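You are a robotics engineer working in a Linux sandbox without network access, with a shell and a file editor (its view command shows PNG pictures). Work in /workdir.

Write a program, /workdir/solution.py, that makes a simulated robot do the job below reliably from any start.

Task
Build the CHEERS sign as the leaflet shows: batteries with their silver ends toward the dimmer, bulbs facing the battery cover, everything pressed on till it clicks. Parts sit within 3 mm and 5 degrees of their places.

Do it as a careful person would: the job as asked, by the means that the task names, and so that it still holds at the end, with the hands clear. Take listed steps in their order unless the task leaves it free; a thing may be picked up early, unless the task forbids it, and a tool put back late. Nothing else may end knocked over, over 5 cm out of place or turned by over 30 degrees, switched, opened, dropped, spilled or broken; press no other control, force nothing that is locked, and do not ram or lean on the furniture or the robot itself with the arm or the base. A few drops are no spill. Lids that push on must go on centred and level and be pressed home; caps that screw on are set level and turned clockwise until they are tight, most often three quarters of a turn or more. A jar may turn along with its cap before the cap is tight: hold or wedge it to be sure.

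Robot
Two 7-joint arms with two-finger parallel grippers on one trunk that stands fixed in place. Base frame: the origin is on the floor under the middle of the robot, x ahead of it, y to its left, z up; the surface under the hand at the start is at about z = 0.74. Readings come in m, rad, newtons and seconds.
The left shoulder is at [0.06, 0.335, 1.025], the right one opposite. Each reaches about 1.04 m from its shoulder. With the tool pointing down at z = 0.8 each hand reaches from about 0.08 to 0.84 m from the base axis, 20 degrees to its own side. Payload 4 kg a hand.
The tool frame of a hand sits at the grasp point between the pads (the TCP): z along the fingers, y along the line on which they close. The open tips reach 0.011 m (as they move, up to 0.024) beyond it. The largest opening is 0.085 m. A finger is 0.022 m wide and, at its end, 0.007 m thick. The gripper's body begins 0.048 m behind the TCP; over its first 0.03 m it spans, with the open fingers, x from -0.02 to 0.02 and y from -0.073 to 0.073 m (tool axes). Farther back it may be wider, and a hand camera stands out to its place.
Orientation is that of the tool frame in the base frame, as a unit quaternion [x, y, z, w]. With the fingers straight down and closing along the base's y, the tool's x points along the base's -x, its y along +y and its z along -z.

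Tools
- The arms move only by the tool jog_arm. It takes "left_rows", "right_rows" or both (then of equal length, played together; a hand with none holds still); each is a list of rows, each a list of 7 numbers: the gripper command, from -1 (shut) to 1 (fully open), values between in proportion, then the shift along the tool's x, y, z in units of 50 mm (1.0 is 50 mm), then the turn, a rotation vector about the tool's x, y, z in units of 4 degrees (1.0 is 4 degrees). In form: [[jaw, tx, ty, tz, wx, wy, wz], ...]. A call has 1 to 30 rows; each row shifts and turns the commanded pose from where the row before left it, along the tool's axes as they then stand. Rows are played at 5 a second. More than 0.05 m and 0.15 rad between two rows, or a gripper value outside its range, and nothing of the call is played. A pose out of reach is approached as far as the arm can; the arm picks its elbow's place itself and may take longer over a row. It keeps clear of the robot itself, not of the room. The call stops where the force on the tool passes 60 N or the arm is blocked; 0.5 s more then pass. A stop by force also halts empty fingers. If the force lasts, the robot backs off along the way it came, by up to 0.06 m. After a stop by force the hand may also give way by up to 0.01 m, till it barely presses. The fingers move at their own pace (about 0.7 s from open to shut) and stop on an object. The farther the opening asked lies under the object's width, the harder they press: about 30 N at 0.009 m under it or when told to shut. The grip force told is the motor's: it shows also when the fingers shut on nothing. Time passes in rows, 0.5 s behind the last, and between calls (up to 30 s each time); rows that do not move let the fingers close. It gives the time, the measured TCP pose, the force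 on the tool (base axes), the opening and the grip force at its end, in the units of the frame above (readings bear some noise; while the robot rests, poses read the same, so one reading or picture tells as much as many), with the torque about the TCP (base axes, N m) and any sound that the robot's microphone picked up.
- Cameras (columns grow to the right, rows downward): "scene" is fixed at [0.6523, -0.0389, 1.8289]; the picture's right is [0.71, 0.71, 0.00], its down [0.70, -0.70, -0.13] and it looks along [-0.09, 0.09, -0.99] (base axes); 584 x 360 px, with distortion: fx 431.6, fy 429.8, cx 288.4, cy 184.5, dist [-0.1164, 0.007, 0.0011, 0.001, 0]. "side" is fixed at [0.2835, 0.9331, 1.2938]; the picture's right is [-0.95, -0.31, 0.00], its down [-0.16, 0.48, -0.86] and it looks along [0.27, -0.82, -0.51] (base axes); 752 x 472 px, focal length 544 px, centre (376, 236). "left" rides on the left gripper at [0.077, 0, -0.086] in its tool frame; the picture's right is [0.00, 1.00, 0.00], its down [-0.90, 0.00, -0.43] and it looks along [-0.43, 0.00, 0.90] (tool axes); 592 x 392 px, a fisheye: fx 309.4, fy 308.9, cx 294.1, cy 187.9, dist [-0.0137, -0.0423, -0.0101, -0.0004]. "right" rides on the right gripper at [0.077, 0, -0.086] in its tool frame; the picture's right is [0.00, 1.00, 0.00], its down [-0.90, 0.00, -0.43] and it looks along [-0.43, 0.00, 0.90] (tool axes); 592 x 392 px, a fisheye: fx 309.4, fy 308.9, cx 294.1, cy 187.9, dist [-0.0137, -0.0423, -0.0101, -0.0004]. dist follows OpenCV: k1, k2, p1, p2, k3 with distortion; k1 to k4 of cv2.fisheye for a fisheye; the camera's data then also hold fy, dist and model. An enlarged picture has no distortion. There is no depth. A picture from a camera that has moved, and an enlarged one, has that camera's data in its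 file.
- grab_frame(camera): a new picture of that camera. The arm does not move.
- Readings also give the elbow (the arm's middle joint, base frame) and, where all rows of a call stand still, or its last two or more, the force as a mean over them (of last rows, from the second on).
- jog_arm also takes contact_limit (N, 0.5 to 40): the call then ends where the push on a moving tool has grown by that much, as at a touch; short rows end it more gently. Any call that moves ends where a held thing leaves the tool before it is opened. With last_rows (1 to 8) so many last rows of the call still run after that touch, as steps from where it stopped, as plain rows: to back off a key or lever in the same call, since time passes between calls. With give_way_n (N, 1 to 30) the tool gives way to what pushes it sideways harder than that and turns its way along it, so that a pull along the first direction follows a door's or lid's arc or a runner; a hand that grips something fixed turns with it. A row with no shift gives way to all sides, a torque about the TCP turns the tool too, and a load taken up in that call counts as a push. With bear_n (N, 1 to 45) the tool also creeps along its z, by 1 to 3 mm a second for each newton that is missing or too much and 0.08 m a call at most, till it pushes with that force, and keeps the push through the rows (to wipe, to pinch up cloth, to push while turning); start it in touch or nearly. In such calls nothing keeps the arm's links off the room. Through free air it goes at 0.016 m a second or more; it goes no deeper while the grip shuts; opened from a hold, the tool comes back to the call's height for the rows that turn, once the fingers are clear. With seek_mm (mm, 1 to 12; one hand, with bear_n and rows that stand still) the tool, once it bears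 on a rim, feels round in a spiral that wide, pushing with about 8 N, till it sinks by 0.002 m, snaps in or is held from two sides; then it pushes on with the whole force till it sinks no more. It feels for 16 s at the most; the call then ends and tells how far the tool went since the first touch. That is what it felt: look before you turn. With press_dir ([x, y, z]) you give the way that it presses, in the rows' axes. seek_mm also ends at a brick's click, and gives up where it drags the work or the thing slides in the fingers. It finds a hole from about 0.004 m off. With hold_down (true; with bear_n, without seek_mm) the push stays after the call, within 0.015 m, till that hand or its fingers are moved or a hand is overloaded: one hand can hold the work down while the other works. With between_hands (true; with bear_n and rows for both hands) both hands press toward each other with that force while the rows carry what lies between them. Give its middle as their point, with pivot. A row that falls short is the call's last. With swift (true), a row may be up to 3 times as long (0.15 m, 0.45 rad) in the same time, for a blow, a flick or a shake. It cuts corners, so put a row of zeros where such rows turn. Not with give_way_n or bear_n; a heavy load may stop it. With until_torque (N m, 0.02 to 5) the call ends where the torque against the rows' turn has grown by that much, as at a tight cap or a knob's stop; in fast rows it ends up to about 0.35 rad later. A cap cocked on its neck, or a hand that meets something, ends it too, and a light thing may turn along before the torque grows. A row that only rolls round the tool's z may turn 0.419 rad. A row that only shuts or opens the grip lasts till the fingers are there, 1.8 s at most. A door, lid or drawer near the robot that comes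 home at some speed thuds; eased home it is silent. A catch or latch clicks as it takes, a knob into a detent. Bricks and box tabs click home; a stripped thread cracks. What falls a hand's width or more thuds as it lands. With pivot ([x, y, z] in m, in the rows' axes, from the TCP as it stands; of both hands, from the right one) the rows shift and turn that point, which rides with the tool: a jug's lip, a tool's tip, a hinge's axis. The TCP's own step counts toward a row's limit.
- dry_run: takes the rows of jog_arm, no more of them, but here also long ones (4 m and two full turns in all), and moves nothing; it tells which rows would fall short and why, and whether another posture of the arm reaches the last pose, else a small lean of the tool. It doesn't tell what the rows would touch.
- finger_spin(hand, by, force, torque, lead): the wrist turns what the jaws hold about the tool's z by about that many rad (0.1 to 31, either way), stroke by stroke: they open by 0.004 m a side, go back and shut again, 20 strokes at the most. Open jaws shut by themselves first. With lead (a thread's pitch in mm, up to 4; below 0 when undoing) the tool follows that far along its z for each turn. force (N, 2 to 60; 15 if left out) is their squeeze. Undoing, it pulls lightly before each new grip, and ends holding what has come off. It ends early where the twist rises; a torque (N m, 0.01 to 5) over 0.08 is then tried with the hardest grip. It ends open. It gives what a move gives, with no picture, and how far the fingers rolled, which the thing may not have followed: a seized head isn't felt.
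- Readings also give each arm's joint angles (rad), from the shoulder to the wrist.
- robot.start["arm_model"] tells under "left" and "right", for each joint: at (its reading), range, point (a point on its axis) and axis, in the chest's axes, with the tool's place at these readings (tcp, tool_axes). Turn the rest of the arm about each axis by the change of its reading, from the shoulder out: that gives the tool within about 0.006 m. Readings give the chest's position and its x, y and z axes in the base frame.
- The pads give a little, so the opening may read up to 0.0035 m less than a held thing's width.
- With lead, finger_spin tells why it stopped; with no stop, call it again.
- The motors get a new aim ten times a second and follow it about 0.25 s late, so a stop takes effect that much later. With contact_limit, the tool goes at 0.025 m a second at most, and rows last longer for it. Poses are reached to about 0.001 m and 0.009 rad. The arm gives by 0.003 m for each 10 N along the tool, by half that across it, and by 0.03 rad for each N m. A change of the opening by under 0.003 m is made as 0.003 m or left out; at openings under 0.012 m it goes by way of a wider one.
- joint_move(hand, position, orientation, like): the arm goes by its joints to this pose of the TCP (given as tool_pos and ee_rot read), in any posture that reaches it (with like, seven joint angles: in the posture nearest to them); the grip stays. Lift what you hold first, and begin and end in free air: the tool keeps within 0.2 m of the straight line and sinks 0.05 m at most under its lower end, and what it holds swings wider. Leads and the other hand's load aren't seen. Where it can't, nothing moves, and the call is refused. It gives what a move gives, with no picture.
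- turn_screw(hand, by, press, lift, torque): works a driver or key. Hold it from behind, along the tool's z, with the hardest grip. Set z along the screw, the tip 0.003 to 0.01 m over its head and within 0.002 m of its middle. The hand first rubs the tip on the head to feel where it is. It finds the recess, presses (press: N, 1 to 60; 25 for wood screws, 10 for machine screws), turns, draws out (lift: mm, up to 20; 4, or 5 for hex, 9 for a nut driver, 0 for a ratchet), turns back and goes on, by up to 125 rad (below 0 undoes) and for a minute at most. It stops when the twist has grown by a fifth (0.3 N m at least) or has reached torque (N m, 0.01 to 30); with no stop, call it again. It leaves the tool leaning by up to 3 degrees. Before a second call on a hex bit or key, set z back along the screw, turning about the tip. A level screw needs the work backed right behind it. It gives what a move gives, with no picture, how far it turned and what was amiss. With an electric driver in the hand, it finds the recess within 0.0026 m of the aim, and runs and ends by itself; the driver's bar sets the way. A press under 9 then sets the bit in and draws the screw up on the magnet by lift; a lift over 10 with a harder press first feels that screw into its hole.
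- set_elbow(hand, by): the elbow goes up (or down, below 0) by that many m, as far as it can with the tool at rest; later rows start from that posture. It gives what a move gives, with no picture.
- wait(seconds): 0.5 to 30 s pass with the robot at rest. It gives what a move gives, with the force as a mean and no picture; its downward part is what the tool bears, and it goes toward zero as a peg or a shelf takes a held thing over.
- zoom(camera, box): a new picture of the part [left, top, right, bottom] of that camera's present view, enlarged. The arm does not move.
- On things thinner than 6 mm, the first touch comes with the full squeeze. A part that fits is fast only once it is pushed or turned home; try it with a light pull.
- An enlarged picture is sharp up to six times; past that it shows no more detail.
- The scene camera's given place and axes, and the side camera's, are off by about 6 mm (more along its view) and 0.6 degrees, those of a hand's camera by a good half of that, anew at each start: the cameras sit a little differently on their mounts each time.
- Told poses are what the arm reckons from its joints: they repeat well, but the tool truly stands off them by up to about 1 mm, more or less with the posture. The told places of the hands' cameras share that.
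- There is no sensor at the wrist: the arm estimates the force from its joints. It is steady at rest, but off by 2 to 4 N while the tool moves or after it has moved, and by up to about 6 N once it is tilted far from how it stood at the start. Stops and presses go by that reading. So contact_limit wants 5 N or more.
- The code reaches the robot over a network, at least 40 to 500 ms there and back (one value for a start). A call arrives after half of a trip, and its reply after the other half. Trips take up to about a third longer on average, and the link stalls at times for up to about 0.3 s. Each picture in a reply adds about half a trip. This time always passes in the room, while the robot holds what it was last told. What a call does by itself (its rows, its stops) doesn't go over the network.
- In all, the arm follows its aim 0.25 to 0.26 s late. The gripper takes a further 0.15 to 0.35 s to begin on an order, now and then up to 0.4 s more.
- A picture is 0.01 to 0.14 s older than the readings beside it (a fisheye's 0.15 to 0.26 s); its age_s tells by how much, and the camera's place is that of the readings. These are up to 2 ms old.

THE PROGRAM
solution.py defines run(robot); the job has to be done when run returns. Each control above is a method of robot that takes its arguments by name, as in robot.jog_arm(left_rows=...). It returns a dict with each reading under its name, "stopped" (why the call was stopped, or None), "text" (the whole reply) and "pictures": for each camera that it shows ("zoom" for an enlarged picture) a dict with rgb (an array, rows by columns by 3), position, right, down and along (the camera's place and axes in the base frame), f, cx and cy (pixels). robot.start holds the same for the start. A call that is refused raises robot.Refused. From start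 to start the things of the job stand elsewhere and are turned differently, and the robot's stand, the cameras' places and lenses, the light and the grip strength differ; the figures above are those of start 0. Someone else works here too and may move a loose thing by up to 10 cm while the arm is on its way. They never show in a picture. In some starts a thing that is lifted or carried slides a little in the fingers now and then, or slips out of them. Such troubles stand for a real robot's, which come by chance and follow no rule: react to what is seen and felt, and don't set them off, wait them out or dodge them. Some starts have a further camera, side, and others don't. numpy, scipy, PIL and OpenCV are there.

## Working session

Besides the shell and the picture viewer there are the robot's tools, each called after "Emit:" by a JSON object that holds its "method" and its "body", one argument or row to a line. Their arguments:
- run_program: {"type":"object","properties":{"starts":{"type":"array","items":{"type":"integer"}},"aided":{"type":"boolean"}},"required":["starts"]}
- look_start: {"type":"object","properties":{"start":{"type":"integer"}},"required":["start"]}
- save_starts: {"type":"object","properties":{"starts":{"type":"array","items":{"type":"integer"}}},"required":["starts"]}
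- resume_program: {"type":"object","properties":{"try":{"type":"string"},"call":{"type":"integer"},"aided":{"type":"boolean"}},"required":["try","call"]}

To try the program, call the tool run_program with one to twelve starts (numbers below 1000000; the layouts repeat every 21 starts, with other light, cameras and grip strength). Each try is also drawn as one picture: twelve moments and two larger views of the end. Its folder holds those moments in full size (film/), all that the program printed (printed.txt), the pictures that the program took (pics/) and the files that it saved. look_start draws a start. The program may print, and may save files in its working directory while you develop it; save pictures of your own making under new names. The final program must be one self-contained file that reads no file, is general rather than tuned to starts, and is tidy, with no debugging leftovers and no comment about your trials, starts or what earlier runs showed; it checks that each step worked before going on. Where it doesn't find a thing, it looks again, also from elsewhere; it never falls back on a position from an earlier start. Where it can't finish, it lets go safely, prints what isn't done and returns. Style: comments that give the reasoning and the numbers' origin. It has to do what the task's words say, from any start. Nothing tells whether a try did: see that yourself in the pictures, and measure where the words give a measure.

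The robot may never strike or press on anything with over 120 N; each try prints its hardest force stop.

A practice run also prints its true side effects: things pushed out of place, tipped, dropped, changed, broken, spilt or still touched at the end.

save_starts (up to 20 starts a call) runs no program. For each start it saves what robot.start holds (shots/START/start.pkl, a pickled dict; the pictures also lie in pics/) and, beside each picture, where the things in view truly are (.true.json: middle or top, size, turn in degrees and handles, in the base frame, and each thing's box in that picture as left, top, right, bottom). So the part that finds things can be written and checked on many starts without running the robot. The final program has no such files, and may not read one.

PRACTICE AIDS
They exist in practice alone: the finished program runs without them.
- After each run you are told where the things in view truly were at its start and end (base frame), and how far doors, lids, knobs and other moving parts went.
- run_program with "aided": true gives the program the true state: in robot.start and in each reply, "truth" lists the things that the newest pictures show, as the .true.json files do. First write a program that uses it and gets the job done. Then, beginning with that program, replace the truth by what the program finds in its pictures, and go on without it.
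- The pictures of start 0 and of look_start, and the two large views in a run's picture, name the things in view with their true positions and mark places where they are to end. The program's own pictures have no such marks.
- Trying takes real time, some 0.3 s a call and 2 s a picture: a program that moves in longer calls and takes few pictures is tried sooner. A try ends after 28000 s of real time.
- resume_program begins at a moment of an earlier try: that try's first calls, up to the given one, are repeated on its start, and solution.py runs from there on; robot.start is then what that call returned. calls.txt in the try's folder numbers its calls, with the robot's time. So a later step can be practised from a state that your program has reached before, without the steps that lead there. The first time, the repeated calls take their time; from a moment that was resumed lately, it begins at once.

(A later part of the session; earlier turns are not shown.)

Emit:
{"method": "run_program", "body": {
  "starts": [6,7,8,9,10,11],
  "aided": true
}}

```text
start 6: the program ran to its end; ended at 1769 s after 742 calls; force stops 0; side effects: none; picture: runs/016_start6/film.png
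truly, at the start (base frame, m): battery middle [0.649, 0.38, 0.747], turned 151.0 degrees; battery middle [0.595, -0.133, 0.747], turned -168.0 degrees; battery middle [0.71, -0.252, 0.747], turned -153.0 degrees; battery cover middle [0.743, 0.151, 0.751], turned -113.0 degrees; dimmer knob middle [0.703, -0.158, 0.749], turned 120.0 degrees; shamrock middle [0.622, -0.335, 0.751], turned -70.0 degrees; c letter middle [0.441, -0.122, 0.751], turned -56.0 degrees; h letter middle [0.57, 0.603, 0.751], turned 150.0 degrees; e letter middle [0.756, 0.458, 0.751], turned 151.0 degrees; e letter middle [0.644, -0.037, 0.751], turned -87.0 degrees; r letter middle [0.484, 0.475, 0.751], turned 62.0 degrees; s letter middle [0.748, 0.336, 0.751], turned 121.0 degrees; shamrock middle [0.45, 0.179, 0.751], turned 55.0 degrees; sign base middle [0.555, 0.15, 0.762], turned -90.0 degrees; cell rest middle [0.665, 0.15, 0.743], turned -90.0 degrees
truly, at the end (base frame, m): battery middle [0.53, 0.251, 0.777], turned -89.0 degrees; battery middle [0.53, 0.193, 0.777], turned -90.0 degrees; battery middle [0.531, 0.135, 0.777], turned -90.0 degrees; battery cover middle [0.53, 0.193, 0.778], turned -90.0 degrees; dimmer knob middle [0.531, 0.02, 0.775], turned 147.0 degrees; shamrock middle [0.581, 0.339, 0.802], turned -90.0 degrees; c letter middle [0.581, 0.285, 0.804], turned -90.0 degrees; h letter middle [0.581, 0.231, 0.804], turned -90.0 degrees; e letter middle [0.582, 0.123, 0.804], turned -89.0 degrees; e letter middle [0.581, 0.177, 0.804], turned -90.0 degrees; r letter middle [0.582, 0.069, 0.804], turned -90.0 degrees; s letter middle [0.582, 0.015, 0.804], turned -90.0 degrees; shamrock middle [0.582, -0.039, 0.802], turned -90.0 degrees; sign base middle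 [0.555, 0.15, 0.762], turned -90.0 degrees
[354] Setback: the fingers met something on their way to the cover
[361] Setback: the cover is not where it was
[782] Setback: the C does not click home
[1769] END pictures 104

start 7: the program ran to its end; ended at 1566 s after 741 calls; force stops 0; side effects: none; picture: runs/016_start7/film.png
truly, at the start (base frame, m): battery middle [0.783, 0.286, 0.747], turned -38.0 degrees; battery middle [0.478, -0.106, 0.747], turned 14.0 degrees; battery middle [0.7, 0.123, 0.754], turned 6.0 degrees; battery cover middle [0.812, 0.071, 0.751], turned 62.0 degrees; dimmer knob middle [0.698, -0.057, 0.749], turned -46.0 degrees; shamrock middle [0.388, -0.13, 0.751], turned -56.0 degrees; c letter middle [0.473, -0.347, 0.751], turned -108.0 degrees; h letter middle [0.616, 0.583, 0.751], turned 34.0 degrees; e letter middle [0.416, 0.383, 0.751], turned -127.0 degrees; e letter middle [0.775, -0.183, 0.751], turned 36.0 degrees; r letter middle [0.742, 0.413, 0.751], turned -98.0 degrees; s letter middle [0.711, 0.529, 0.751], turned -179.0 degrees; shamrock middle [0.457, 0.046, 0.751], turned -115.0 degrees; sign base middle [0.605, 0.1, 0.762], turned -90.0 degrees; cell rest middle [0.709, 0.128, 0.743], turned -96.0 degrees
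truly, at the end (base frame, m): battery middle [0.582, 0.143, 0.777], turned -90.0 degrees; battery middle [0.582, 0.085, 0.777], turned -90.0 degrees; battery middle [0.582, 0.201, 0.777], turned -90.0 degrees; battery cover middle [0.581, 0.143, 0.778], turned 90.0 degrees; dimmer knob middle [0.581, -0.03, 0.775], turned -58.0 degrees; shamrock middle [0.632, -0.089, 0.802], turned -90.0 degrees; c letter middle [0.632, 0.235, 0.804], turned -90.0 degrees; h letter middle [0.632, 0.181, 0.804], turned -90.0 degrees; e letter middle [0.632, 0.127, 0.804], turned -90.0 degrees; e letter middle [0.632, 0.073, 0.804], turned -90.0 degrees; r letter middle [0.632, 0.019, 0.804], turned -90.0 degrees; s letter middle [0.632, -0.035, 0.804], turned -90.0 degrees; shamrock middle [0.632, 0.289, 0.802], turned -90.0 degrees; sign base middle [0.605, 0.1, 0.762], turned -90.0 degrees
[268] Setback: the fingers did not close on the battery as they should
[282] Setback: the battery is not where it was
[387] Setback: the cover does not click home
[402] Setback: the cover lies otherwise than was thought
[1566] END pictures 103

start 8: the program ran to its end; ended at 1004 s after 445 calls; force stops 0; side effects: cs piece1 is still touched; picture: runs/016_start8/film.png
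truly, at the start (base frame, m): battery middle [0.426, 0.234, 0.747], turned -179.0 degrees; battery middle [0.685, 0.288, 0.754], turned -153.0 degrees; battery middle [0.448, 0.093, 0.747], turned 73.0 degrees; battery cover middle [0.762, 0.291, 0.751], turned -103.0 degrees; dimmer knob middle [0.402, 0.272, 0.749], turned -165.0 degrees; shamrock middle [0.753, 0.034, 0.751], turned 114.0 degrees; c letter middle [0.565, -0.062, 0.751], turned -151.0 degrees; h letter middle [0.504, 0.572, 0.751], turned 86.0 degrees; e letter middle [0.664, 0.584, 0.751], turned -69.0 degrees; e letter middle [0.67, -0.231, 0.751], turned 62.0 degrees; r letter middle [0.68, 0.435, 0.751], turned -104.0 degrees; s letter middle [0.726, 0.684, 0.751], turned 96.0 degrees; shamrock middle [0.715, -0.081, 0.751], turned -41.0 degrees; sign base middle [0.555, 0.25, 0.762], turned -90.0 degrees; cell rest middle [0.678, 0.181, 0.743], turned -91.0 degrees
truly, at the end (base frame, m): battery middle [0.531, 0.235, 0.777], turned -90.0 degrees; battery middle [0.531, 0.351, 0.777], turned -90.0 degrees; battery middle [0.531, 0.293, 0.777], turned -90.0 degrees; battery cover middle [0.531, 0.293, 0.778], turned -90.0 degrees; dimmer knob middle [0.531, 0.12, 0.775], turned -157.0 degrees; shamrock middle [0.582, 0.439, 0.802], turned -90.0 degrees; c letter middle [0.408, 0.372, 0.784], turned -120.0 degrees; h letter middle [0.504, 0.572, 0.751], turned 86.0 degrees; e letter middle [0.664, 0.584, 0.751], turned -69.0 degrees; e letter middle [0.67, -0.231, 0.751], turned 62.0 degrees; r letter middle [0.68, 0.435, 0.751], turned -104.0 degrees; s letter middle [0.726, 0.684, 0.751], turned 96.0 degrees; shamrock middle [0.318, 0.183, 0.75], turned 177.0 degrees; sign base middle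 [0.555, 0.25, 0.762], turned -90.0 degrees; cell rest middle [0.678, 0.181, 0.743], turned -91.0 degrees
[513] Setback: the shamrock met something above the table
[527] Setback: the shamrock met something above the table
[534] Setback: the shamrock has slipped out of the fingers
[744] Setback: the C met something above the table
[760] Setback: the C met something above the table
[778] Setback: the C met something above the table
[794] Setback: the C met something above the table
[816] Setback: the C met something above the table
[831] Setback: the C met something above the table
[893] Setback: the C met something above its seat
[903] Setback: the C met something above its seat
[914] Setback: the C met something above its seat
[924] Setback: the C met something above its seat
[934] Setback: the C met something above its seat
[945] Setback: the C met something above its seat
[955] Setback: the C met something above its seat
[966] Setback: the C met something above its seat
[966] Giving up, as the C met something above its seat. Not done: C, H, E, E, R, S, shamrock
[981] Setback: the C met something above the table
[993] Setback: the C met something above the table
[1004] Setback: the C met something above the table
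[1004] END pictures 69

start 9: the program ran to its end; ended at 1666 s after 755 calls; force stops 0; side effects: none; picture: runs/016_start9/film.png
truly, at the start (base frame, m): battery middle [0.822, 0.226, 0.747], turned -98.0 degrees; battery middle [0.397, 0.083, 0.747], turned -164.0 degrees; battery middle [0.781, 0.383, 0.747], turned -85.0 degrees; battery cover middle [0.73, 0.286, 0.751], turned -86.0 degrees; dimmer knob middle [0.645, 0.055, 0.749], turned -45.0 degrees; shamrock middle [0.646, -0.147, 0.751], turned 109.0 degrees; c letter middle [0.369, 0.015, 0.751], turned -92.0 degrees; h letter middle [0.77, 0.529, 0.751], turned -73.0 degrees; e letter middle [0.478, 0.598, 0.751], turned 45.0 degrees; e letter middle [0.525, -0.088, 0.751], turned 4.0 degrees; r letter middle [0.41, 0.405, 0.751], turned 78.0 degrees; s letter middle [0.564, 0.716, 0.751], turned -15.0 degrees; shamrock middle [0.672, -0.019, 0.751], turned -26.0 degrees; sign base middle [0.555, 0.25, 0.762], turned -90.0 degrees; cell rest middle [0.665, 0.25, 0.743], turned -90.0 degrees
truly, at the end (base frame, m): battery middle [0.532, 0.235, 0.777], turned -90.0 degrees; battery middle [0.532, 0.293, 0.777], turned -90.0 degrees; battery middle [0.532, 0.351, 0.777], turned -90.0 degrees; battery cover middle [0.531, 0.293, 0.778], turned -90.0 degrees; dimmer knob middle [0.531, 0.12, 0.775], turned -68.0 degrees; shamrock middle [0.582, 0.061, 0.802], turned -90.0 degrees; c letter middle [0.582, 0.385, 0.804], turned -90.0 degrees; h letter middle [0.582, 0.331, 0.804], turned -90.0 degrees; e letter middle [0.582, 0.223, 0.804], turned -90.0 degrees; e letter middle [0.582, 0.277, 0.804], turned -90.0 degrees; r letter middle [0.582, 0.169, 0.804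], turned -90.0 degrees; s letter middle [0.582, 0.115, 0.804], turned -90.0 degrees; shamrock middle [0.582, 0.439, 0.802], turned -90.0 degrees; sign base middle [0.555, 0.25, 0.762], turned -90.0 degrees; cell rest middle [0.665, 0.25, 0.743], turned -90.0 degrees
[436] Setback: the base did not look as expected, and has been located anew
[447] Setback: the shamrock lies otherwise than was thought
[590] Setback: the C has slipped out of the fingers
[849] Setback: the E has slipped out of the fingers
[879] Setback: the E has slipped out of the fingers
[1210] Setback: the E does not click home
[1666] END pictures 110

start 10: the program ran to its end; ended at 1821 s after 756 calls; force stops 0; side effects: none; picture: runs/016_start10/film.png
truly, at the start (base frame, m): battery middle [0.456, 0.063, 0.747], turned -1.0 degrees; battery middle [0.777, 0.304, 0.747], turned 66.0 degrees; battery middle [0.722, -0.222, 0.747], turned 151.0 degrees; battery cover middle [0.8, 0.056, 0.751], turned 77.0 degrees; dimmer knob middle [0.735, -0.075, 0.749], turned 61.0 degrees; shamrock middle [0.55, -0.325, 0.751], turned 177.0 degrees; c letter middle [0.4, -0.288, 0.751], turned -44.0 degrees; h letter middle [0.464, 0.166, 0.751], turned -111.0 degrees; e letter middle [0.601, 0.625, 0.751], turned 125.0 degrees; e letter middle [0.466, -0.186, 0.751], turned -79.0 degrees; r letter middle [0.415, 0.258, 0.751], turned 6.0 degrees; s letter middle [0.73, 0.449, 0.751], turned 125.0 degrees; shamrock middle [0.483, -0.061, 0.751], turned -69.0 degrees; sign base middle [0.605, 0.15, 0.762], turned -90.0 degrees; cell rest middle [0.715, 0.15, 0.743], turned -90.0 degrees
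truly, at the end (base frame, m): battery middle [0.582, 0.193, 0.777], turned -90.0 degrees; battery middle [0.582, 0.251, 0.777], turned -90.0 degrees; battery middle [0.582, 0.135, 0.777], turned -90.0 degrees; battery cover middle [0.581, 0.193, 0.778], turned 90.0 degrees; dimmer knob middle [0.581, 0.02, 0.775], turned 56.0 degrees; shamrock middle [0.632, -0.039, 0.802], turned -90.0 degrees; c letter middle [0.632, 0.285, 0.804], turned -90.0 degrees; h letter middle [0.632, 0.231, 0.804], turned -90.0 degrees; e letter middle [0.632, 0.123, 0.804], turned -90.0 degrees; e letter middle [0.632, 0.177, 0.804], turned -90.0 degrees; r letter middle [0.632, 0.069, 0.804], turned -90.0 degrees; s letter middle [0.632, 0.015, 0.804], turned -90.0 degrees; shamrock middle [0.632, 0.339, 0.802], turned -90.0 degrees; sign base middle [0.605, 0.15, 0.762], turned -90.0 degrees
[408] Setback: the cover does not click home
[424] Setback: the cover lies otherwise than was thought
[580] Setback: the shamrock met something above the table
[595] Setback: the shamrock met something above the table
[614] Setback: the shamrock met something above the table
[632] Setback: the shamrock met something above the table
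[648] Setback: the shamrock met something above the table
[1821] END pictures 105

start 11: the program ran to its end; ended at 1367 s after 705 calls; force stops 0; side effects: none; picture: runs/016_start11/film.png
truly, at the start (base frame, m): battery middle [0.341, 0.388, 0.747], turned 15.0 degrees; battery middle [0.712, -0.067, 0.747], turned -127.0 degrees; battery middle [0.419, 0.303, 0.747], turned -176.0 degrees; battery cover middle [0.724, 0.28, 0.751], turned -86.0 degrees; dimmer knob middle [0.325, 0.007, 0.749], turned 103.0 degrees; shamrock middle [0.499, -0.15, 0.751], turned 7.0 degrees; c letter middle [0.638, -0.228, 0.751], turned 160.0 degrees; h letter middle [0.604, 0.614, 0.751], turned -24.0 degrees; e letter middle [0.496, 0.585, 0.751], turned -5.0 degrees; e letter middle [0.594, -0.017, 0.751], turned -118.0 degrees; r letter middle [0.708, 0.431, 0.751], turned -6.0 degrees; s letter middle [0.462, 0.453, 0.751], turned -38.0 degrees; shamrock middle [0.844, -0.012, 0.751], turned -103.0 degrees; sign base middle [0.555, 0.25, 0.762], turned -90.0 degrees; cell rest middle [0.665, 0.25, 0.743], turned -90.0 degrees; leaflet middle [0.9, 0.264, 0.873], turned -81.0 degrees
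truly, at the end (base frame, m): battery middle [0.532, 0.291, 0.777], turned -91.0 degrees; battery middle [0.532, 0.233, 0.777], turned -90.0 degrees; battery middle [0.532, 0.349, 0.777], turned -90.0 degrees; battery cover middle [0.532, 0.291, 0.778], turned -90.0 degrees; dimmer knob middle [0.532, 0.118, 0.775], turned 115.0 degrees; shamrock middle [0.583, 0.437, 0.802], turned -89.0 degrees; c letter middle [0.583, 0.383, 0.804], turned -90.0 degrees; h letter middle [0.583, 0.329, 0.804], turned -90.0 degrees; e letter middle [0.552, 0.222, 0.798], turned -121.0 degrees; e letter middle [0.583, 0.275, 0.804], turned -90.0 degrees; r letter middle [0.708, 0.431, 0.751], turned -6.0 degrees; s letter middle [0.462, 0.453, 0.751], turned -38.0 degrees; shamrock middle [0.844, -0.012, 0.751], turned -103.0 degrees; sign base middle [0.556, 0.248, 0.762], turned -90.0 degrees; cell rest middle [0.665, 0.25, 0.743], turned -90.0 degrees
[207] Setback: the battery has slid too far in the fingers
[248] Setback: the battery has slid too far in the fingers
[986] Setback: the E does not click home
[1019] Setback: the fingers did not close on the E as they should
[1040] Setback: the fingers did not close on the E as they should
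[1070] Setback: the fingers did not close on the E as they should
[1091] Setback: the fingers did not close on the E as they should
[1097] Setback: the E is not where it was
[1364] Giving up, as no E is to be seen where it can be taken. Not done: E, R, S, shamrock
[1367] END pictures 131
```

```bash
cd /workdir && python lg.py 016_start8 470 1010 all | cut -c1-210 | head -150
```

```text
== runs/016_start8
[ 482.1] lower h -0.5 False err [ 0.3 -0.4] [-0.2 -0. 0.1]
[ 486.2] PUT shamrock [405.9 210.3 776.5] yaw -150.0 std
[ 506.0] v40 grip [-0. -0. 17.5] d [ 0.3 -0. -0. ] [-0.1 0.3 0.1] 0.82 0.76 w 47.2
[ 511.5] ~ jog_arm {'contact_limit': 6} stopped in row 13 (right hand): touch
[ 513.1] ~ jog_arm {'contact_limit': 6} stopped in row 3 (right hand): touch
[ 513.1] lower h 44.3 False err [0.1 0.5] [ 0.3 -0.1 0.1]
[ 513.1] !! Setback: the shamrock met something above the table
[ 513.1] PUT shamrock [405.9 210.3 776.5] yaw 180.0 std
[ 519.5] v41 base True [ 3.7 -1.4 0. 0. 0. -0. ] 0.27 0.90
[ 519.5] v41 grip [-5. -0.2 12.9] d [-5. -0.2 -4.6] [-0. 0.3 0. ] 0.69 0.40 w 44.8
[ 525.2] ~ jog_arm {'contact_limit': 6} stopped in row 13 (right hand): touch
[ 526.8] ~ jog_arm {'contact_limit': 6} stopped in row 3 (right hand): touch
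[ 526.8] lower h 42.6 False err [0.2 0.2] [ 0.1 -0.3 0.2]
[ 526.8] !! Setback: the shamrock met something above the table
[ 526.8] PUT shamrock [404.6 206.6 776.5] yaw 150.0 std
[ 531.3] ~ joint_move {} stopped (right hand): the held thing left the tool; the commanded pose is now the measured one
[ 533.5] !! Setback: the shamrock has slipped out of the fingers
[ 533.5] TAKE left shamrock [753.5 35.1 750.7] yaw 113.6 down pinch 1 slant 16 lean 0 open 61
[ 560.7] lower h 0.2 True err [0.3 0. ] [-0.2 -0.1 0.1]
[ 565.0] PUT shamrock [404.6 286.6 750.7] yaw 180.0 down
[ 571.6] v43 grip [-0.1 0.2 18. ] d [ 0.3 0.2 -0. ] [ 0.1 0.9 -0.1] 0.86 0.98 w 46.7
[ 581.4] ~ jog_arm {'contact_limit': 6} stopped in row 11 (left hand): touch
[ 581.4] lower h 4.4 False err [ 0.4 -0.5] [ 0.4 -0.3 -0.2]
[ 585.0] TAKE left shamrock [404.6 286.6 750.7] yaw 180.0 down pinch 1 slant 33 lean 0 open 61
[ 604.0] lower h -0.3 False err [-0.2 -0.3] [ 0.1 0.1 -0.2]
[ 608.4] PUT shamrock [408.5 366.9 776.5] yaw 180.0 std
[ 621.0] v45 base True [-2. -2.1 0. 0. 0. 0.5] 0.12 1.00
[ 621.0] v45 grip [ 0.2 0.2 17.5] d [0.2 0.2 0. ] [-0. 0.3 -0.1] 0.80 0.77 w 46.7
[ 630.7] ~ jog_arm {'contact_limit': 6} stopped in row 11 (left hand): touch
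[ 630.7] lower h 3.9 False err [-0.4 0.2] [0.2 0.2 0. ]
[ 634.7] TAKE left shamrock [408.5 366.9 776.5] yaw 180.0 std pinch 0 slant 0 lean 0 open 32
[ 660.8] lower h -0.8 False err [0.1 0.1] [ 0.1 -0.2 -0.2]
[ 664.6] FIT shamrock
[ 671.4] v47 grip [-0.2 0.5 13.4] d [-0.1 0.5 -0. ] [-0.1 -0.5 0. ] 0.36 0.96 w 17.6
[ 679.2] lower h -0.0 False err [ 0.1 -0.4] [0.1 0. 0.1]
[ 680.5] v48 grip [-0.2 0.5 13.4] d [-0. -0. -0.] [-0.1 -0.1 -0. ] 0.30 0.97 w 17.6
[ 685.3] ~ jog_arm {'contact_limit': 6} stopped in row 8 (left hand): touch
[ 685.3] lower h 2.6 False err [0.5 0.1] [-0.2 0.4 -0.2]
[ 688.3] ~ jog_arm {'bear_n': 25} heard: snap
[ 688.3] press 25 {} True [0.5 1. 0.8]
[ 694.4] confirmed shamrock after 1
[ 694.4] truth shamrock [0.582, 0.439, 0.802] -90.0 0 mine [582.4 438.1 802.4]
[ 694.4] TAKE right C [563.8 -60.9 750.6] yaw -151.9 down pinch 1 slant 33 lean 0 open 61
[ 717.8] lower h -0.8 False err [ 0.4 -1.2] [ 0. -0.1 -0.2]
[ 722.1] PUT C [404.9 209.2 778. ] yaw -150.0 std
[ 735.7] v51 grip [ 0.6 0.1 16.5] d [-0.1 0.1 0. ] [ 0. -0.2 -0. ] 0.82 0.87 w 47.2
[ 743.8] ~ jog_arm {'contact_limit': 6} stopped in row 3 (right hand): touch
[ 743.8] lower h 27.3 False err [ 1.1 -0.7] [0. 0.3 0.3]
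[ 743.8] !! Setback: the C met something above the table
[ 745.0] PUT C [404.9 209.2 778. ] yaw 180.0 std
[ 751.5] v52 base True [ 2.8 -0.5 0. 0. 0. -0. ] 0.24 0.81
[ 751.5] v52 grip [ 0.6 0.1 16.5] d [0.1 0. 0. ] [0. 0.1 0. ] 0.82 0.92 w 47.2
[ 759.7] ~ jog_arm {'contact_limit': 6} stopped in row 4 (right hand): touch
[ 759.7] lower h 27.5 False err [0.3 0.9] [0.2 0.1 0.1]
[ 759.7] !! Setback: the C met something above the table
[ 759.7] PUT C [404.4 206.4 778. ] yaw 150.0 std
[ 770.3] v53 grip [-1.2 0.3 16.3] d [-1.8 0.2 -0.2] [-0. 0.7 0. ] 0.76 0.95 w 46.7
[ 778.4] ~ jog_arm {'contact_limit': 6} stopped in row 3 (right hand): touch
[ 778.4] lower h 29.4 False err [-0.2 0.6] [ 0.6 -0.2 -0. ]
[ 778.4] !! Setback: the C met something above the table
[ 778.4] PUT C [434.3 207.9 778. ] yaw 150.0 std
[ 783.1] v54 grip [-1.1 0.3 16.3] d [ 0. 0. -0.] [-0. -0. 0.] 0.71 0.95 w 46.7
[ 792.5] ~ jog_arm {'contact_limit': 6} stopped in row 9 (right hand): touch
[ 794.4] ~ jog_arm {'contact_limit': 6} stopped in row 5 (right hand): touch
[ 794.4] lower h 9.8 False err [0.3 0.1] [-0.2 0.2 -0.1]
[ 794.4] !! Setback: the C met something above the table
[ 795.7] PUT C [404.2 168.2 778. ] yaw -150.0 std
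[ 807.9] v55 grip [-1.4 0.3 16.3] d [-0.2 0. 0. ] [ 0. -0.3 -0. ] 0.79 0.85 w 46.7
[ 814.7] ~ jog_arm {'contact_limit': 6} stopped in row 18 (right hand): touch
[ 816.2] ~ jog_arm {'contact_limit': 6} stopped in row 3 (right hand): touch
[ 816.2] lower h 28.9 False err [-0.2 0.2] [0. 0.1 0.4]
[ 816.2] !! Setback: the C met something above the table
[ 816.2] PUT C [404.2 168.2 778. ] yaw 180.0 std
[ 822.5] v56 base True [2.4 0.6 0. 0. 0. 0.4] 0.28 0.77
[ 822.5] v56 grip [-1.1 0.3 16.3] d [ 0.3 -0. 0. ] [-0. 0.4 0. ] 0.79 0.93 w 46.7
[ 829.2] ~ jog_arm {'contact_limit': 6} stopped in row 18 (right hand): touch
[ 830.8] ~ jog_arm {'contact_limit': 6} stopped in row 3 (right hand): touch
[ 830.8] lower h 29.8 False err [0.2 0.5] [-0.1 -0.2 0.2]
[ 830.8] !! Setback: the C met something above the table
[ 830.8] PUT C [374.7 205.8 778. ] yaw -150.0 std
[ 837.1] v57 grip [-1.2 0.3 16.3] d [-0.1 -0. -0. ] [-0. -0.1 0. ] 0.79 0.93 w 46.7
[ 846.6] ~ jog_arm {'contact_limit': 6} stopped in row 10 (right hand): touch
[ 848.3] ~ jog_arm {'contact_limit': 6} stopped in row 3 (right hand): touch
[ 848.3] lower h 6.4 False err [-0.3 0.4] [ 0.2 -0. 0.2]
[ 852.3] TAKE left C [374.7 205.8 778. ] yaw -150.0 std pinch 0 slant 0 lean 0 open 32
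[ 866.7] v58 + new shamrock [318.6 182.3 750.7] yaw 176.7 up [ 0. -1. -0.03] 0.83 0.83
[ 878.2] lower h 0.2 True err [-0.4 -0.2] [ 0. 0. -0.]
[ 881.8] FIT C
[ 886.3] v59 base True [-4.3 0.5 0. 0. 0. 0.1] 0.31 0.98
[ 886.3] v59 grip [-0.5 0.1 14.4] d [-0.9 0.1 -0. ] [-0. -1. 0.] 0.34 0.62 w 17.6
[ 891.0] ~ jog_arm {'contact_limit': 6} stopped in row 9 (left hand): touch
[ 892.6] ~ jog_arm {'contact_limit': 6} stopped in row 3 (left hand): touch
[ 892.6] lower h 41.7 False err [ 0.1 -0.5] [ 0.2 -0.1 0.1]
[ 892.6] !! Setback: the C met something above its seat
[ 893.9] FIT C
[ 896.6] v60 grip [-0.9 0.1 14.4] d [-0.4 0. -0. ] [-0. -0.5 0. ] 0.31 0.61 w 17.6
[ 901.5] ~ jog_arm {'contact_limit': 6} stopped in row 9 (left hand): touch
[ 903.1] ~ jog_arm {'contact_limit': 6} stopped in row 3 (left hand): touch
[ 903.1] lower h 41.6 False err [ 0.2 -0.5] [-0.1 0. -0.1]
[ 903.1] !! Setback: the C met something above its seat
[ 904.5] FIT C
[ 907.1] v61 grip [-1. 0.1 14.4] d [-0.2 -0. 0. ] [-0. -0.5 0. ] 0.31 0.61 w 17.6
[ 911.9] ~ jog_arm {'contact_limit': 6} stopped in row 9 (left hand): touch
[ 913.5] ~ jog_arm {'contact_limit': 6} stopped in row 3 (left hand): touch
[ 913.5] lower h 43.4 False err [ 0.7 -0.6] [ 0.3 -0.3 0. ]
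[ 913.5] !! Setback: the C met something above its seat
[ 915.0] FIT C
[ 917.7] v62 grip [-2. 0.2 14.4] d [-1. 0.1 0. ] [-0. -0.7 0. ] 0.32 0.61 w 17.6
[ 922.4] ~ jog_arm {'contact_limit': 6} stopped in row 8 (left hand): touch
[ 924.1] ~ jog_arm {'contact_limit': 6} stopped in row 4 (left hand): touch
[ 924.1] lower h 43.4 False err [-0.2 -0.5] [ 0.1 -0.1 0.1]
[ 924.1] !! Setback: the C met something above its seat
[ 925.6] FIT C
[ 928.4] v63 grip [-1.2 0.3 14.4] d [ 0.8 0. -0. ] [ 0. -1.8 0. ] 0.31 0.63 w 17.6
[ 932.9] ~ jog_arm {'contact_limit': 6} stopped in row 8 (left hand): touch
[ 934.5] ~ jog_arm {'contact_limit': 6} stopped in row 4 (left hand): touch
[ 934.5] lower h 42.4 False err [ 0. -1.2] [ 0.6 -0.2 0.1]
[ 934.5] !! Setback: the C met something above its seat
[ 935.8] FIT C
[ 938.5] v64 grip [-1.5 0.2 14.4] d [-0.3 -0. -0. ] [ 0. -0.8 0. ] 0.31 0.63 w 17.6
[ 943.1] ~ jog_arm {'contact_limit': 6} stopped in row 8 (left hand): touch
[ 944.6] ~ jog_arm {'contact_limit': 6} stopped in row 3 (left hand): touch
[ 944.6] lower h 42.4 False err [ 0.2 -0.1] [ 0.1 -0. -0.2]
[ 944.6] !! Setback: the C met something above its seat
[ 946.0] FIT C
[ 948.8] v65 grip [-1.8 0.2 14.4] d [-0.3 -0. 0. ] [ 0. -0.4 0. ] 0.34 0.62 w 17.6
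[ 953.4] ~ jog_arm {'contact_limit': 6} stopped in row 8 (left hand): touch
[ 955.0] ~ jog_arm {'contact_limit': 6} stopped in row 3 (left hand): touch
[ 955.0] lower h 42.4 False err [-0. -1.] [ 0.1 0.1 -0.1]
[ 955.0] !! Setback: the C met something above its seat
[ 956.3] FIT C
[ 959.1] v66 grip [-1.8 0.2 14.4] d [-0. 0. 0.] [ 0. -0.1 0. ] 0.31 0.62 w 17.6
[ 963.9] ~ jog_arm {'contact_limit': 6} stopped in row 9 (left hand): touch
[ 965.6] ~ jog_arm {'contact_limit': 6} stopped in row 4 (left hand): touch
[ 965.6] lower h 42.6 False err [ 0.4 -0.6] [ 0.4 -0.1 0.3]
[ 965.6] !! Setback: the C met something above its seat
[ 965.6] !! Giving up, as the C met something above its seat. Not done: C, H, E, E, R, S, shamrock
[ 965.6] PUT C [405.4 369.8 778. ] yaw -120.0 std
[ 972.7] v67 grip [-2.3 0.4 14.4] d [-0.5 0.2 -0. ] [-0. -1.1 0. ] 0.42 0.63 w 17.6
[ 979.6] ~ jog_arm {'contact_limit': 6} stopped in row 18 (left hand): touch
[ 981.1] ~ jog_arm {'contact_limit': 6} stopped in row 3 (left hand): touch
[ 981.1] lower h 26.8 False err [-0.8 0.1] [ 0.1 0. -0.2]
[ 981.1] !! Setback: the C met something above the table
[ 981.1] PUT C [406.4 369.4 778. ] yaw -120.0 std
[ 984.1] v68 grip [-2.2 0.4 14.4] d [ 0.1 0. -0. ] [ 0. -0.4 0. ] 0.43 0.62 w 17.6
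[ 991.1] ~ jog_arm {'contact_limit': 6} stopped in row 18 (left hand): touch
[ 992.6] ~ jog_arm {'contact_limit': 6} stopped in row 3 (left hand): touch
[ 992.6] lower h 27.2 False err [0.6 0.2] [-0.1 -0.2 0.2]
[ 992.6] !! Setback: the C met something above the table
```

```bash
cd /workdir && cat sv2.py | head -40; export OMP_NUM_THREADS=1; python lg.py 016_start8 0 470 short | cut -c1-200 | head -70; python sv2.py 016_start8:40 016_start8:41 016_start8:51 016_start8:59
```

```text
# python sv2.py run:n run:n ...  -> overlay and colour classes side by side
from dev import *
ims=[]
for a in sys.argv[1:]:
    run,n=a.split(':'); v=loadv(run,int(n)); th=v.things
    if v.d['held']: i,g,m=v.d['held']; th[i].pose=v.d['tool']@g
    im=overlay(v,th,1); cv2.putText(im,a,(5,25),0,.7,(0,255,255),2); ims+=[im,PAL[v.colours]]
grid(ims,4,'v/a.png',450)
== runs/016_start8
[ 117.1] v11 + new rest [679.6 180.2 743. ] yaw 90.2 std 0.94 0.70
[ 137.5] v14 * moved battery [685.8 287.4 753. ] yaw -153.3  [-0.8 -1.4 6. ]
[ 213.7] v21 base True [0.2 4.8 0. 0. 0. 0.1] 0.18 0.83
[ 239.7] v22 base True [ 0.3 -5.3 0. 0. 0. 0. ] 0.39 0.97
[ 253.7] lower h 4.2 False err [0.4 1.9] [0.1 0.1 0.5]
[ 262.2] TAKE left battery [425.1 234.1 747. ] yaw -179.2  pinch 2 slant 0 lean 0 open 28
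[ 308.5] v27 - lost battery [402.4 213.4 747. ] yaw 179.8 
[ 308.5] v27 + new battery [406.4 219.6 747. ] yaw -179.8  1.00 0.88
[ 429.7] v36 grip [-1.3 0.2 18.7] d [-1.2 0.2 1.5] [-0. -2.2 0. ] 0.42 0.14 w 22.8
[ 438.7] v37 grip [-1.3 0.2 18.7] d [ 0. -0. 0.] [ 0. -0.9 0. ] 0.42 0.16 w 22.8
```

View /workdir/v/a.png

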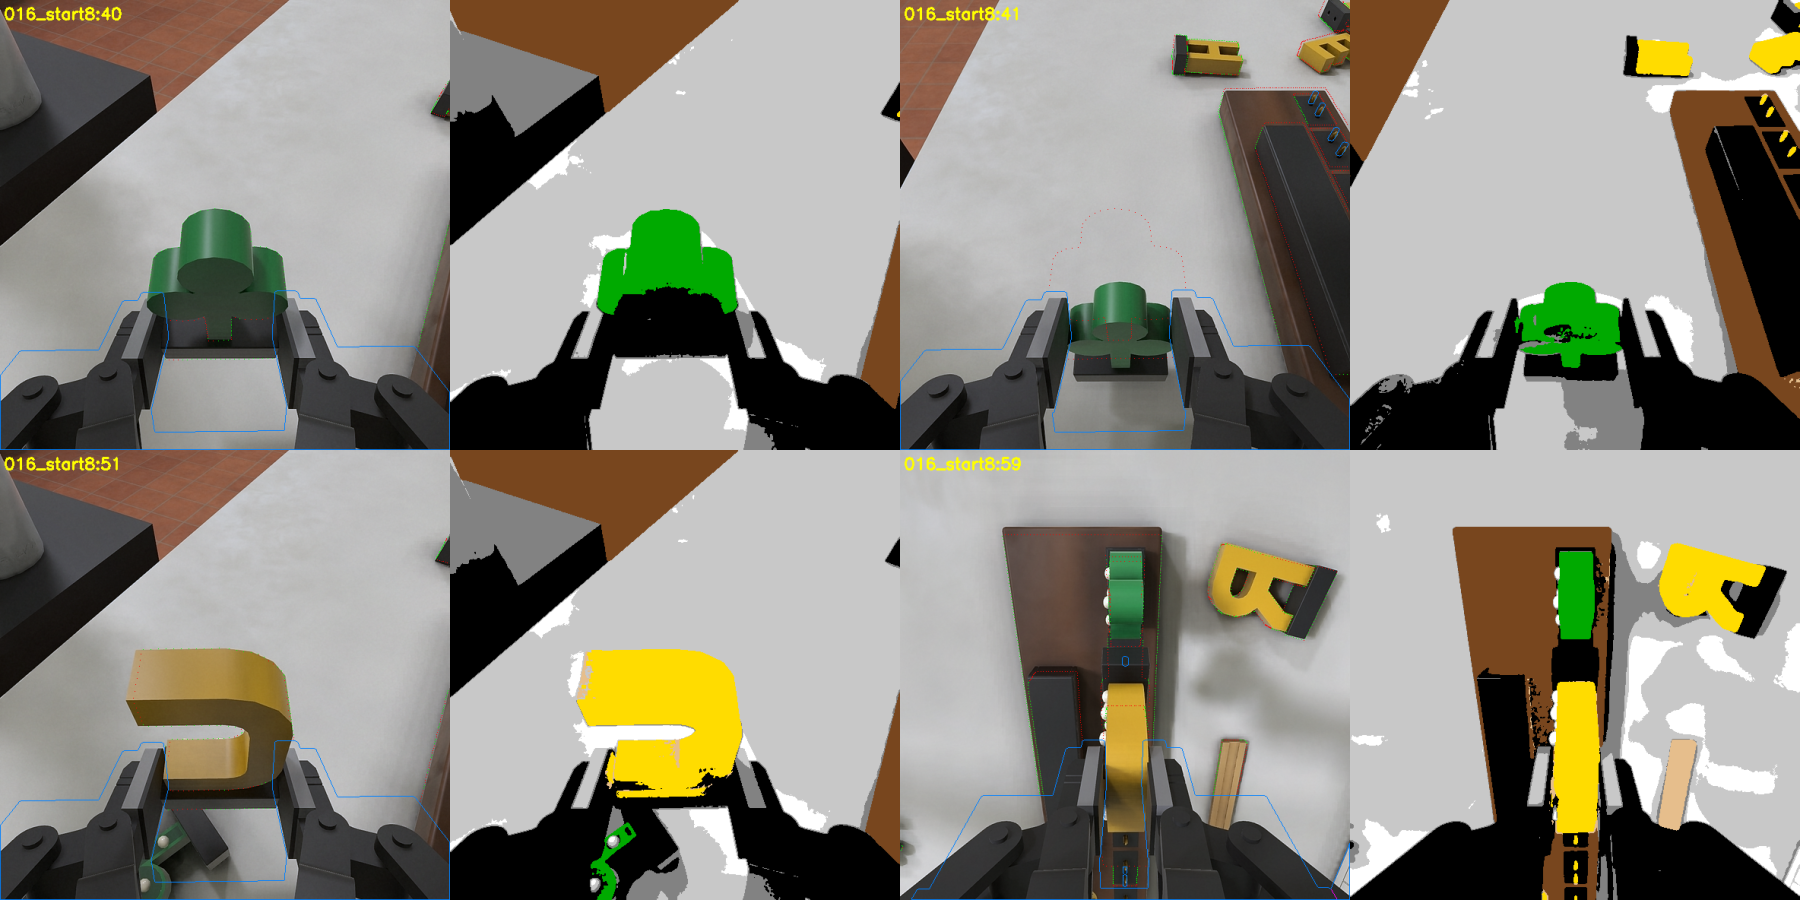

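```bash
cd /workdir && python lg.py 016_start11 940 1130 all | cut -c1-210 | head -90; python lg.py 016_start11 170 300 all | cut -c1-200 | head -60
```

```text
== runs/016_start11
[ 942.3] v72 grip [-2. 0. 14.5] d [-0.1 -0.1 0. ] [-0. -0. 0.] 0.13 0.69 w 17.7
[ 944.6] lower h 2.0 False err [ 0.5 -0.4] [-0.2 0.1 -0.2]
[ 961.6] ~ jog_arm {'bear_n': 30, 'seek_mm': 4} the left tool went since the first touch: [0.0009, -0.0022, -0.0009]
[ 961.6] press 30 {'seek_mm': 4} False [ 1.3 -2.6 1.3]
[ 964.0] v73 base True [ 2.8 0.9 0. 0. 0. -0.1] 0.15 0.95
[ 964.0] v73 grip [-1.9 0.1 14.5] d [ 0.1 0.1 -0. ] [0.1 0.7 0. ] 0.27 0.93 w 17.7
[ 967.4] ~ jog_arm {'contact_limit': 6} stopped in row 6 (left hand): touch
[ 967.4] lower h 2.3 False err [0.6 0.1] [ 0.4 -0. -0. ]
[ 984.6] ~ jog_arm {'bear_n': 35, 'seek_mm': 5} the left tool went since the first touch: [-0.0015, 0.0018, 0.0005]
[ 984.6] press 35 {'seek_mm': 5} False [-0.9 2.4 2.2]
[ 986.0] !! Setback: the E does not click home
[ 995.7] ~ jog_arm {'contact_limit': 6} stopped in row 29 (left hand): touch
[ 996.9] ~ jog_arm {'contact_limit': 6} stopped in row 3 (left hand): touch
[ 996.9] lower h 35.7 False err [-0.6 0.2] [-0. 0. -0.]
[ 999.9] TAKE left E [579.1 224.8 814.2] yaw -89.7 up [0.01 0.02 1. ] pinch 0 slant 1 lean 1 open 32
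[1016.2] lower h 0.0 False err [-0. -0.] [ 0.2 0.1 -0.2]
[1018.9] !! Setback: the fingers did not close on the E as they should
[1020.6] TAKE left E [579.1 224.8 814.2] yaw -89.7 up [0.01 0.02 1. ] pinch 0 slant 16 lean 1 open 32
[1037.2] lower h -0.1 False err [-0.1 -0.2] [ 0. -0.1 0.3]
[1039.9] !! Setback: the fingers did not close on the E as they should
[1041.6] TAKE left E [579.1 224.8 814.2] yaw -89.7 up [0.01 0.02 1. ] pinch 0 slant 1 lean -1 open 32
[1067.6] lower h -0.2 False err [-0.3 0.6] [-0. 0.1 0. ]
[1070.0] !! Setback: the fingers did not close on the E as they should
[1071.6] TAKE left E [579.1 224.8 814.2] yaw -89.7 up [0.01 0.02 1. ] pinch 0 slant 16 lean -1 open 32
[1088.4] lower h 0.3 False err [0.8 0.4] [-0.3 -0.2 -0.2]
[1091.0] !! Setback: the fingers did not close on the E as they should
[1092.6] TAKE left E [579.1 224.8 814.2] yaw -89.7 up [0.01 0.02 1. ] pinch 0 slant 17 lean 5 open 32
[1097.4] v78 - lost E [573. 228.2 804.6] yaw -77.8 up [0.01 0.02 1. ]
[1097.4] !! Setback: the E is not where it was
[1097.4] SEARCH E count(0)
== runs/016_start11
[ 173.9] ~ jog_arm {'contact_limit': 6} stopped in row 10 (left hand): touch
[ 173.9] lower h 3.9 False err [-0.1 -0.9] [-0.2 -0.2 -0.3]
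[ 176.5] ~ jog_arm {'bear_n': 25} heard: snap
[ 176.5] press 25 {} True [-0.1 -0.7 -0.8]
[ 181.1] confirmed battery after 1
[ 181.1] truth battery [0.531, 0.351, 0.777] -90.0 3 mine [530.6 351. 777. ]
[ 181.1] TAKE left battery [338. 388.3 747. ] yaw 14.9  pinch 0 slant 8 lean 0 open 28
[ 198.4] lower h 0.3 True err [-0.1 0. ] [ 0.1 -0.1 -0.1]
[ 201.4] FIT battery
[ 207.2] v22 grip [ 1.9 0.2 17.4] d [ 1.8 0.2 -3.1] [-0. 2. -0.] 0.38 0.84 w 13.9
[ 207.2] !! Setback: the battery has slid too far in the fingers
[ 207.2] PUT battery [404.7 290.6 747. ] yaw 0.0 
[ 213.9] v23 grip [ 1.9 0.2 17.4] d [-0. -0. 0.] [-0. 0.3 -0. ] 0.48 0.87 w 13.9
[ 221.8] ~ jog_arm {'contact_limit': 6} stopped in row 10 (left hand): touch
[ 223.0] ~ jog_arm {'contact_limit': 6} stopped in row 3 (left hand): touch
[ 223.0] lower h 6.9 False err [ 0.4 -0.4] [0.2 0. 0.1]
[ 226.1] TAKE left battery [404.7 290.6 747. ] yaw 0.0  pinch 0 slant 8 lean 0 open 28
[ 229.7] v24 * moved battery [402.6 286.2 747. ] yaw 0.4  [-2. -4.4 0. ]
[ 238.5] lower h -0.7 False err [-0.2 0.3] [ 0. 0.3 -0.3]
[ 241.7] FIT battery
[ 247.7] v25 grip [ 2.2 0.2 16.6] d [ 2.1 0.2 -3. ] [-0. 2.4 -0. ] 0.38 0.84 w 13.9
[ 247.7] !! Setback: the battery has slid too far in the fingers
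[ 247.7] PUT battery [404.4 290.7 747. ] yaw 0.0 
[ 254.6] v26 grip [ 2.2 0.1 16.6] d [-0. -0. 0.] [0. 0.2 0. ] 0.48 0.88 w 13.9
[ 262.7] ~ jog_arm {'contact_limit': 6} stopped in row 10 (left hand): touch
[ 263.9] ~ jog_arm {'contact_limit': 6} stopped in row 3 (left hand): touch
[ 263.9] lower h 7.2 False err [-0.2 -0.1] [-0.2 -0.2 -0.1]
[ 266.9] TAKE left battery [404.4 290.7 747. ] yaw 0.0  pinch 0 slant 8 lean 0 open 28
[ 270.4] v27 - lost battery [402. 290.5 747. ] yaw -0.0 
[ 270.4] v27 + new battery [401.9 296.9 747. ] yaw -0.4  1.00 0.93
[ 279.8] lower h -0.2 False err [-0. 0.4] [0. 0.1 0.4]
[ 282.8] FIT battery
[ 288.6] v28 grip [ 1.5 0.2 17.1] d [ 1.5 0.2 -3. ] [0. 1.7 0. ] 0.38 0.86 w 13.9
[ 294.7] lower h 0.9 False err [-0.5 -0.6] [ 0.3 0.1 -0.1]
[ 295.7] v29 grip [ 1.1 0.2 17.1] d [-0.4 0.1 -0. ] [ 0. -1.3 0. ] 0.38 0.86 w 13.9
[ 299.5] ~ jog_arm {'contact_limit': 6} stopped in row 10 (left hand): touch
[ 299.5] lower h 7.1 False err [-0.2 -1.1] [ 0.4 0.2 -0.3]
```

```bash
cd /workdir && export OMP_NUM_THREADS=1; python lg.py 016_start11 860 946 all | cut -c1-210 | head -60; python sv2.py 016_start11:69 016_start11:71 016_start11:72 016_start11:73 016_start11:74 016_start11:78
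```

```text
== runs/016_start11
[ 862.0] PUT E [404.2 329.7 778. ] yaw 180.0 std
[ 863.3] ~ refused joint_move it found no way there; nothing moved
[ 878.2] v68 base True [-0.9 2.5 0. 0. 0. 0.1] 0.14 1.00
[ 878.2] v68 grip [ 0.8 -0.3 19.1] d [ 1.8 -0.3 1.2] [-0. 3.5 0. ] 0.81 0.94 w 47.1
[ 886.3] ~ jog_arm {'contact_limit': 6} stopped in row 10 (left hand): touch
[ 886.3] lower h 5.7 False err [-0.5 -0.9] [-0.2 0.3 0.4]
[ 889.7] TAKE left E [404.2 329.7 778. ] yaw 180.0 std pinch 0 slant 0 lean 0 open 32
[ 902.5] v69 base True [-3.3 1. 0. 0. 0. 0.2] 0.11 1.00
[ 902.5] v69 * moved E [401.4 325.3 778. ] yaw -179.5 std [-2.7 -4.4 0. ]
[ 911.2] lower h 0.3 False err [0.5 0.4] [0.3 0.1 0.1]
[ 914.4] FIT E
[ 923.4] v70 base True [ 4.4 -3.4 0. 0. 0. -0.1] 0.23 0.96
[ 923.4] v70 grip [-1.5 0.1 14.5] d [-1. 0.1 -0. ] [0. 3.2 0.1] 0.40 0.93 w 17.7
[ 932.3] lower h 0.5 False err [0.5 0.7] [-0.2 0.2 0. ]
[ 933.4] v71 grip [-1.9 0.1 14.5] d [-0.4 0. 0. ] [0. 0.1 0. ] 0.25 0.59 w 17.7
[ 937.2] ~ jog_arm {'contact_limit': 6} stopped in row 8 (left hand): touch
[ 937.2] lower h 2.3 False err [ 0.3 -0.8] [-0.1 0. -0.1]
[ 939.8] press 25 {} False [ 0.9 -1.1 0.9]
[ 942.3] v72 grip [-2. 0. 14.5] d [-0.1 -0.1 0. ] [-0. -0. 0.] 0.13 0.69 w 17.7
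[ 944.6] lower h 2.0 False err [ 0.5 -0.4] [-0.2 0.1 -0.2]
```

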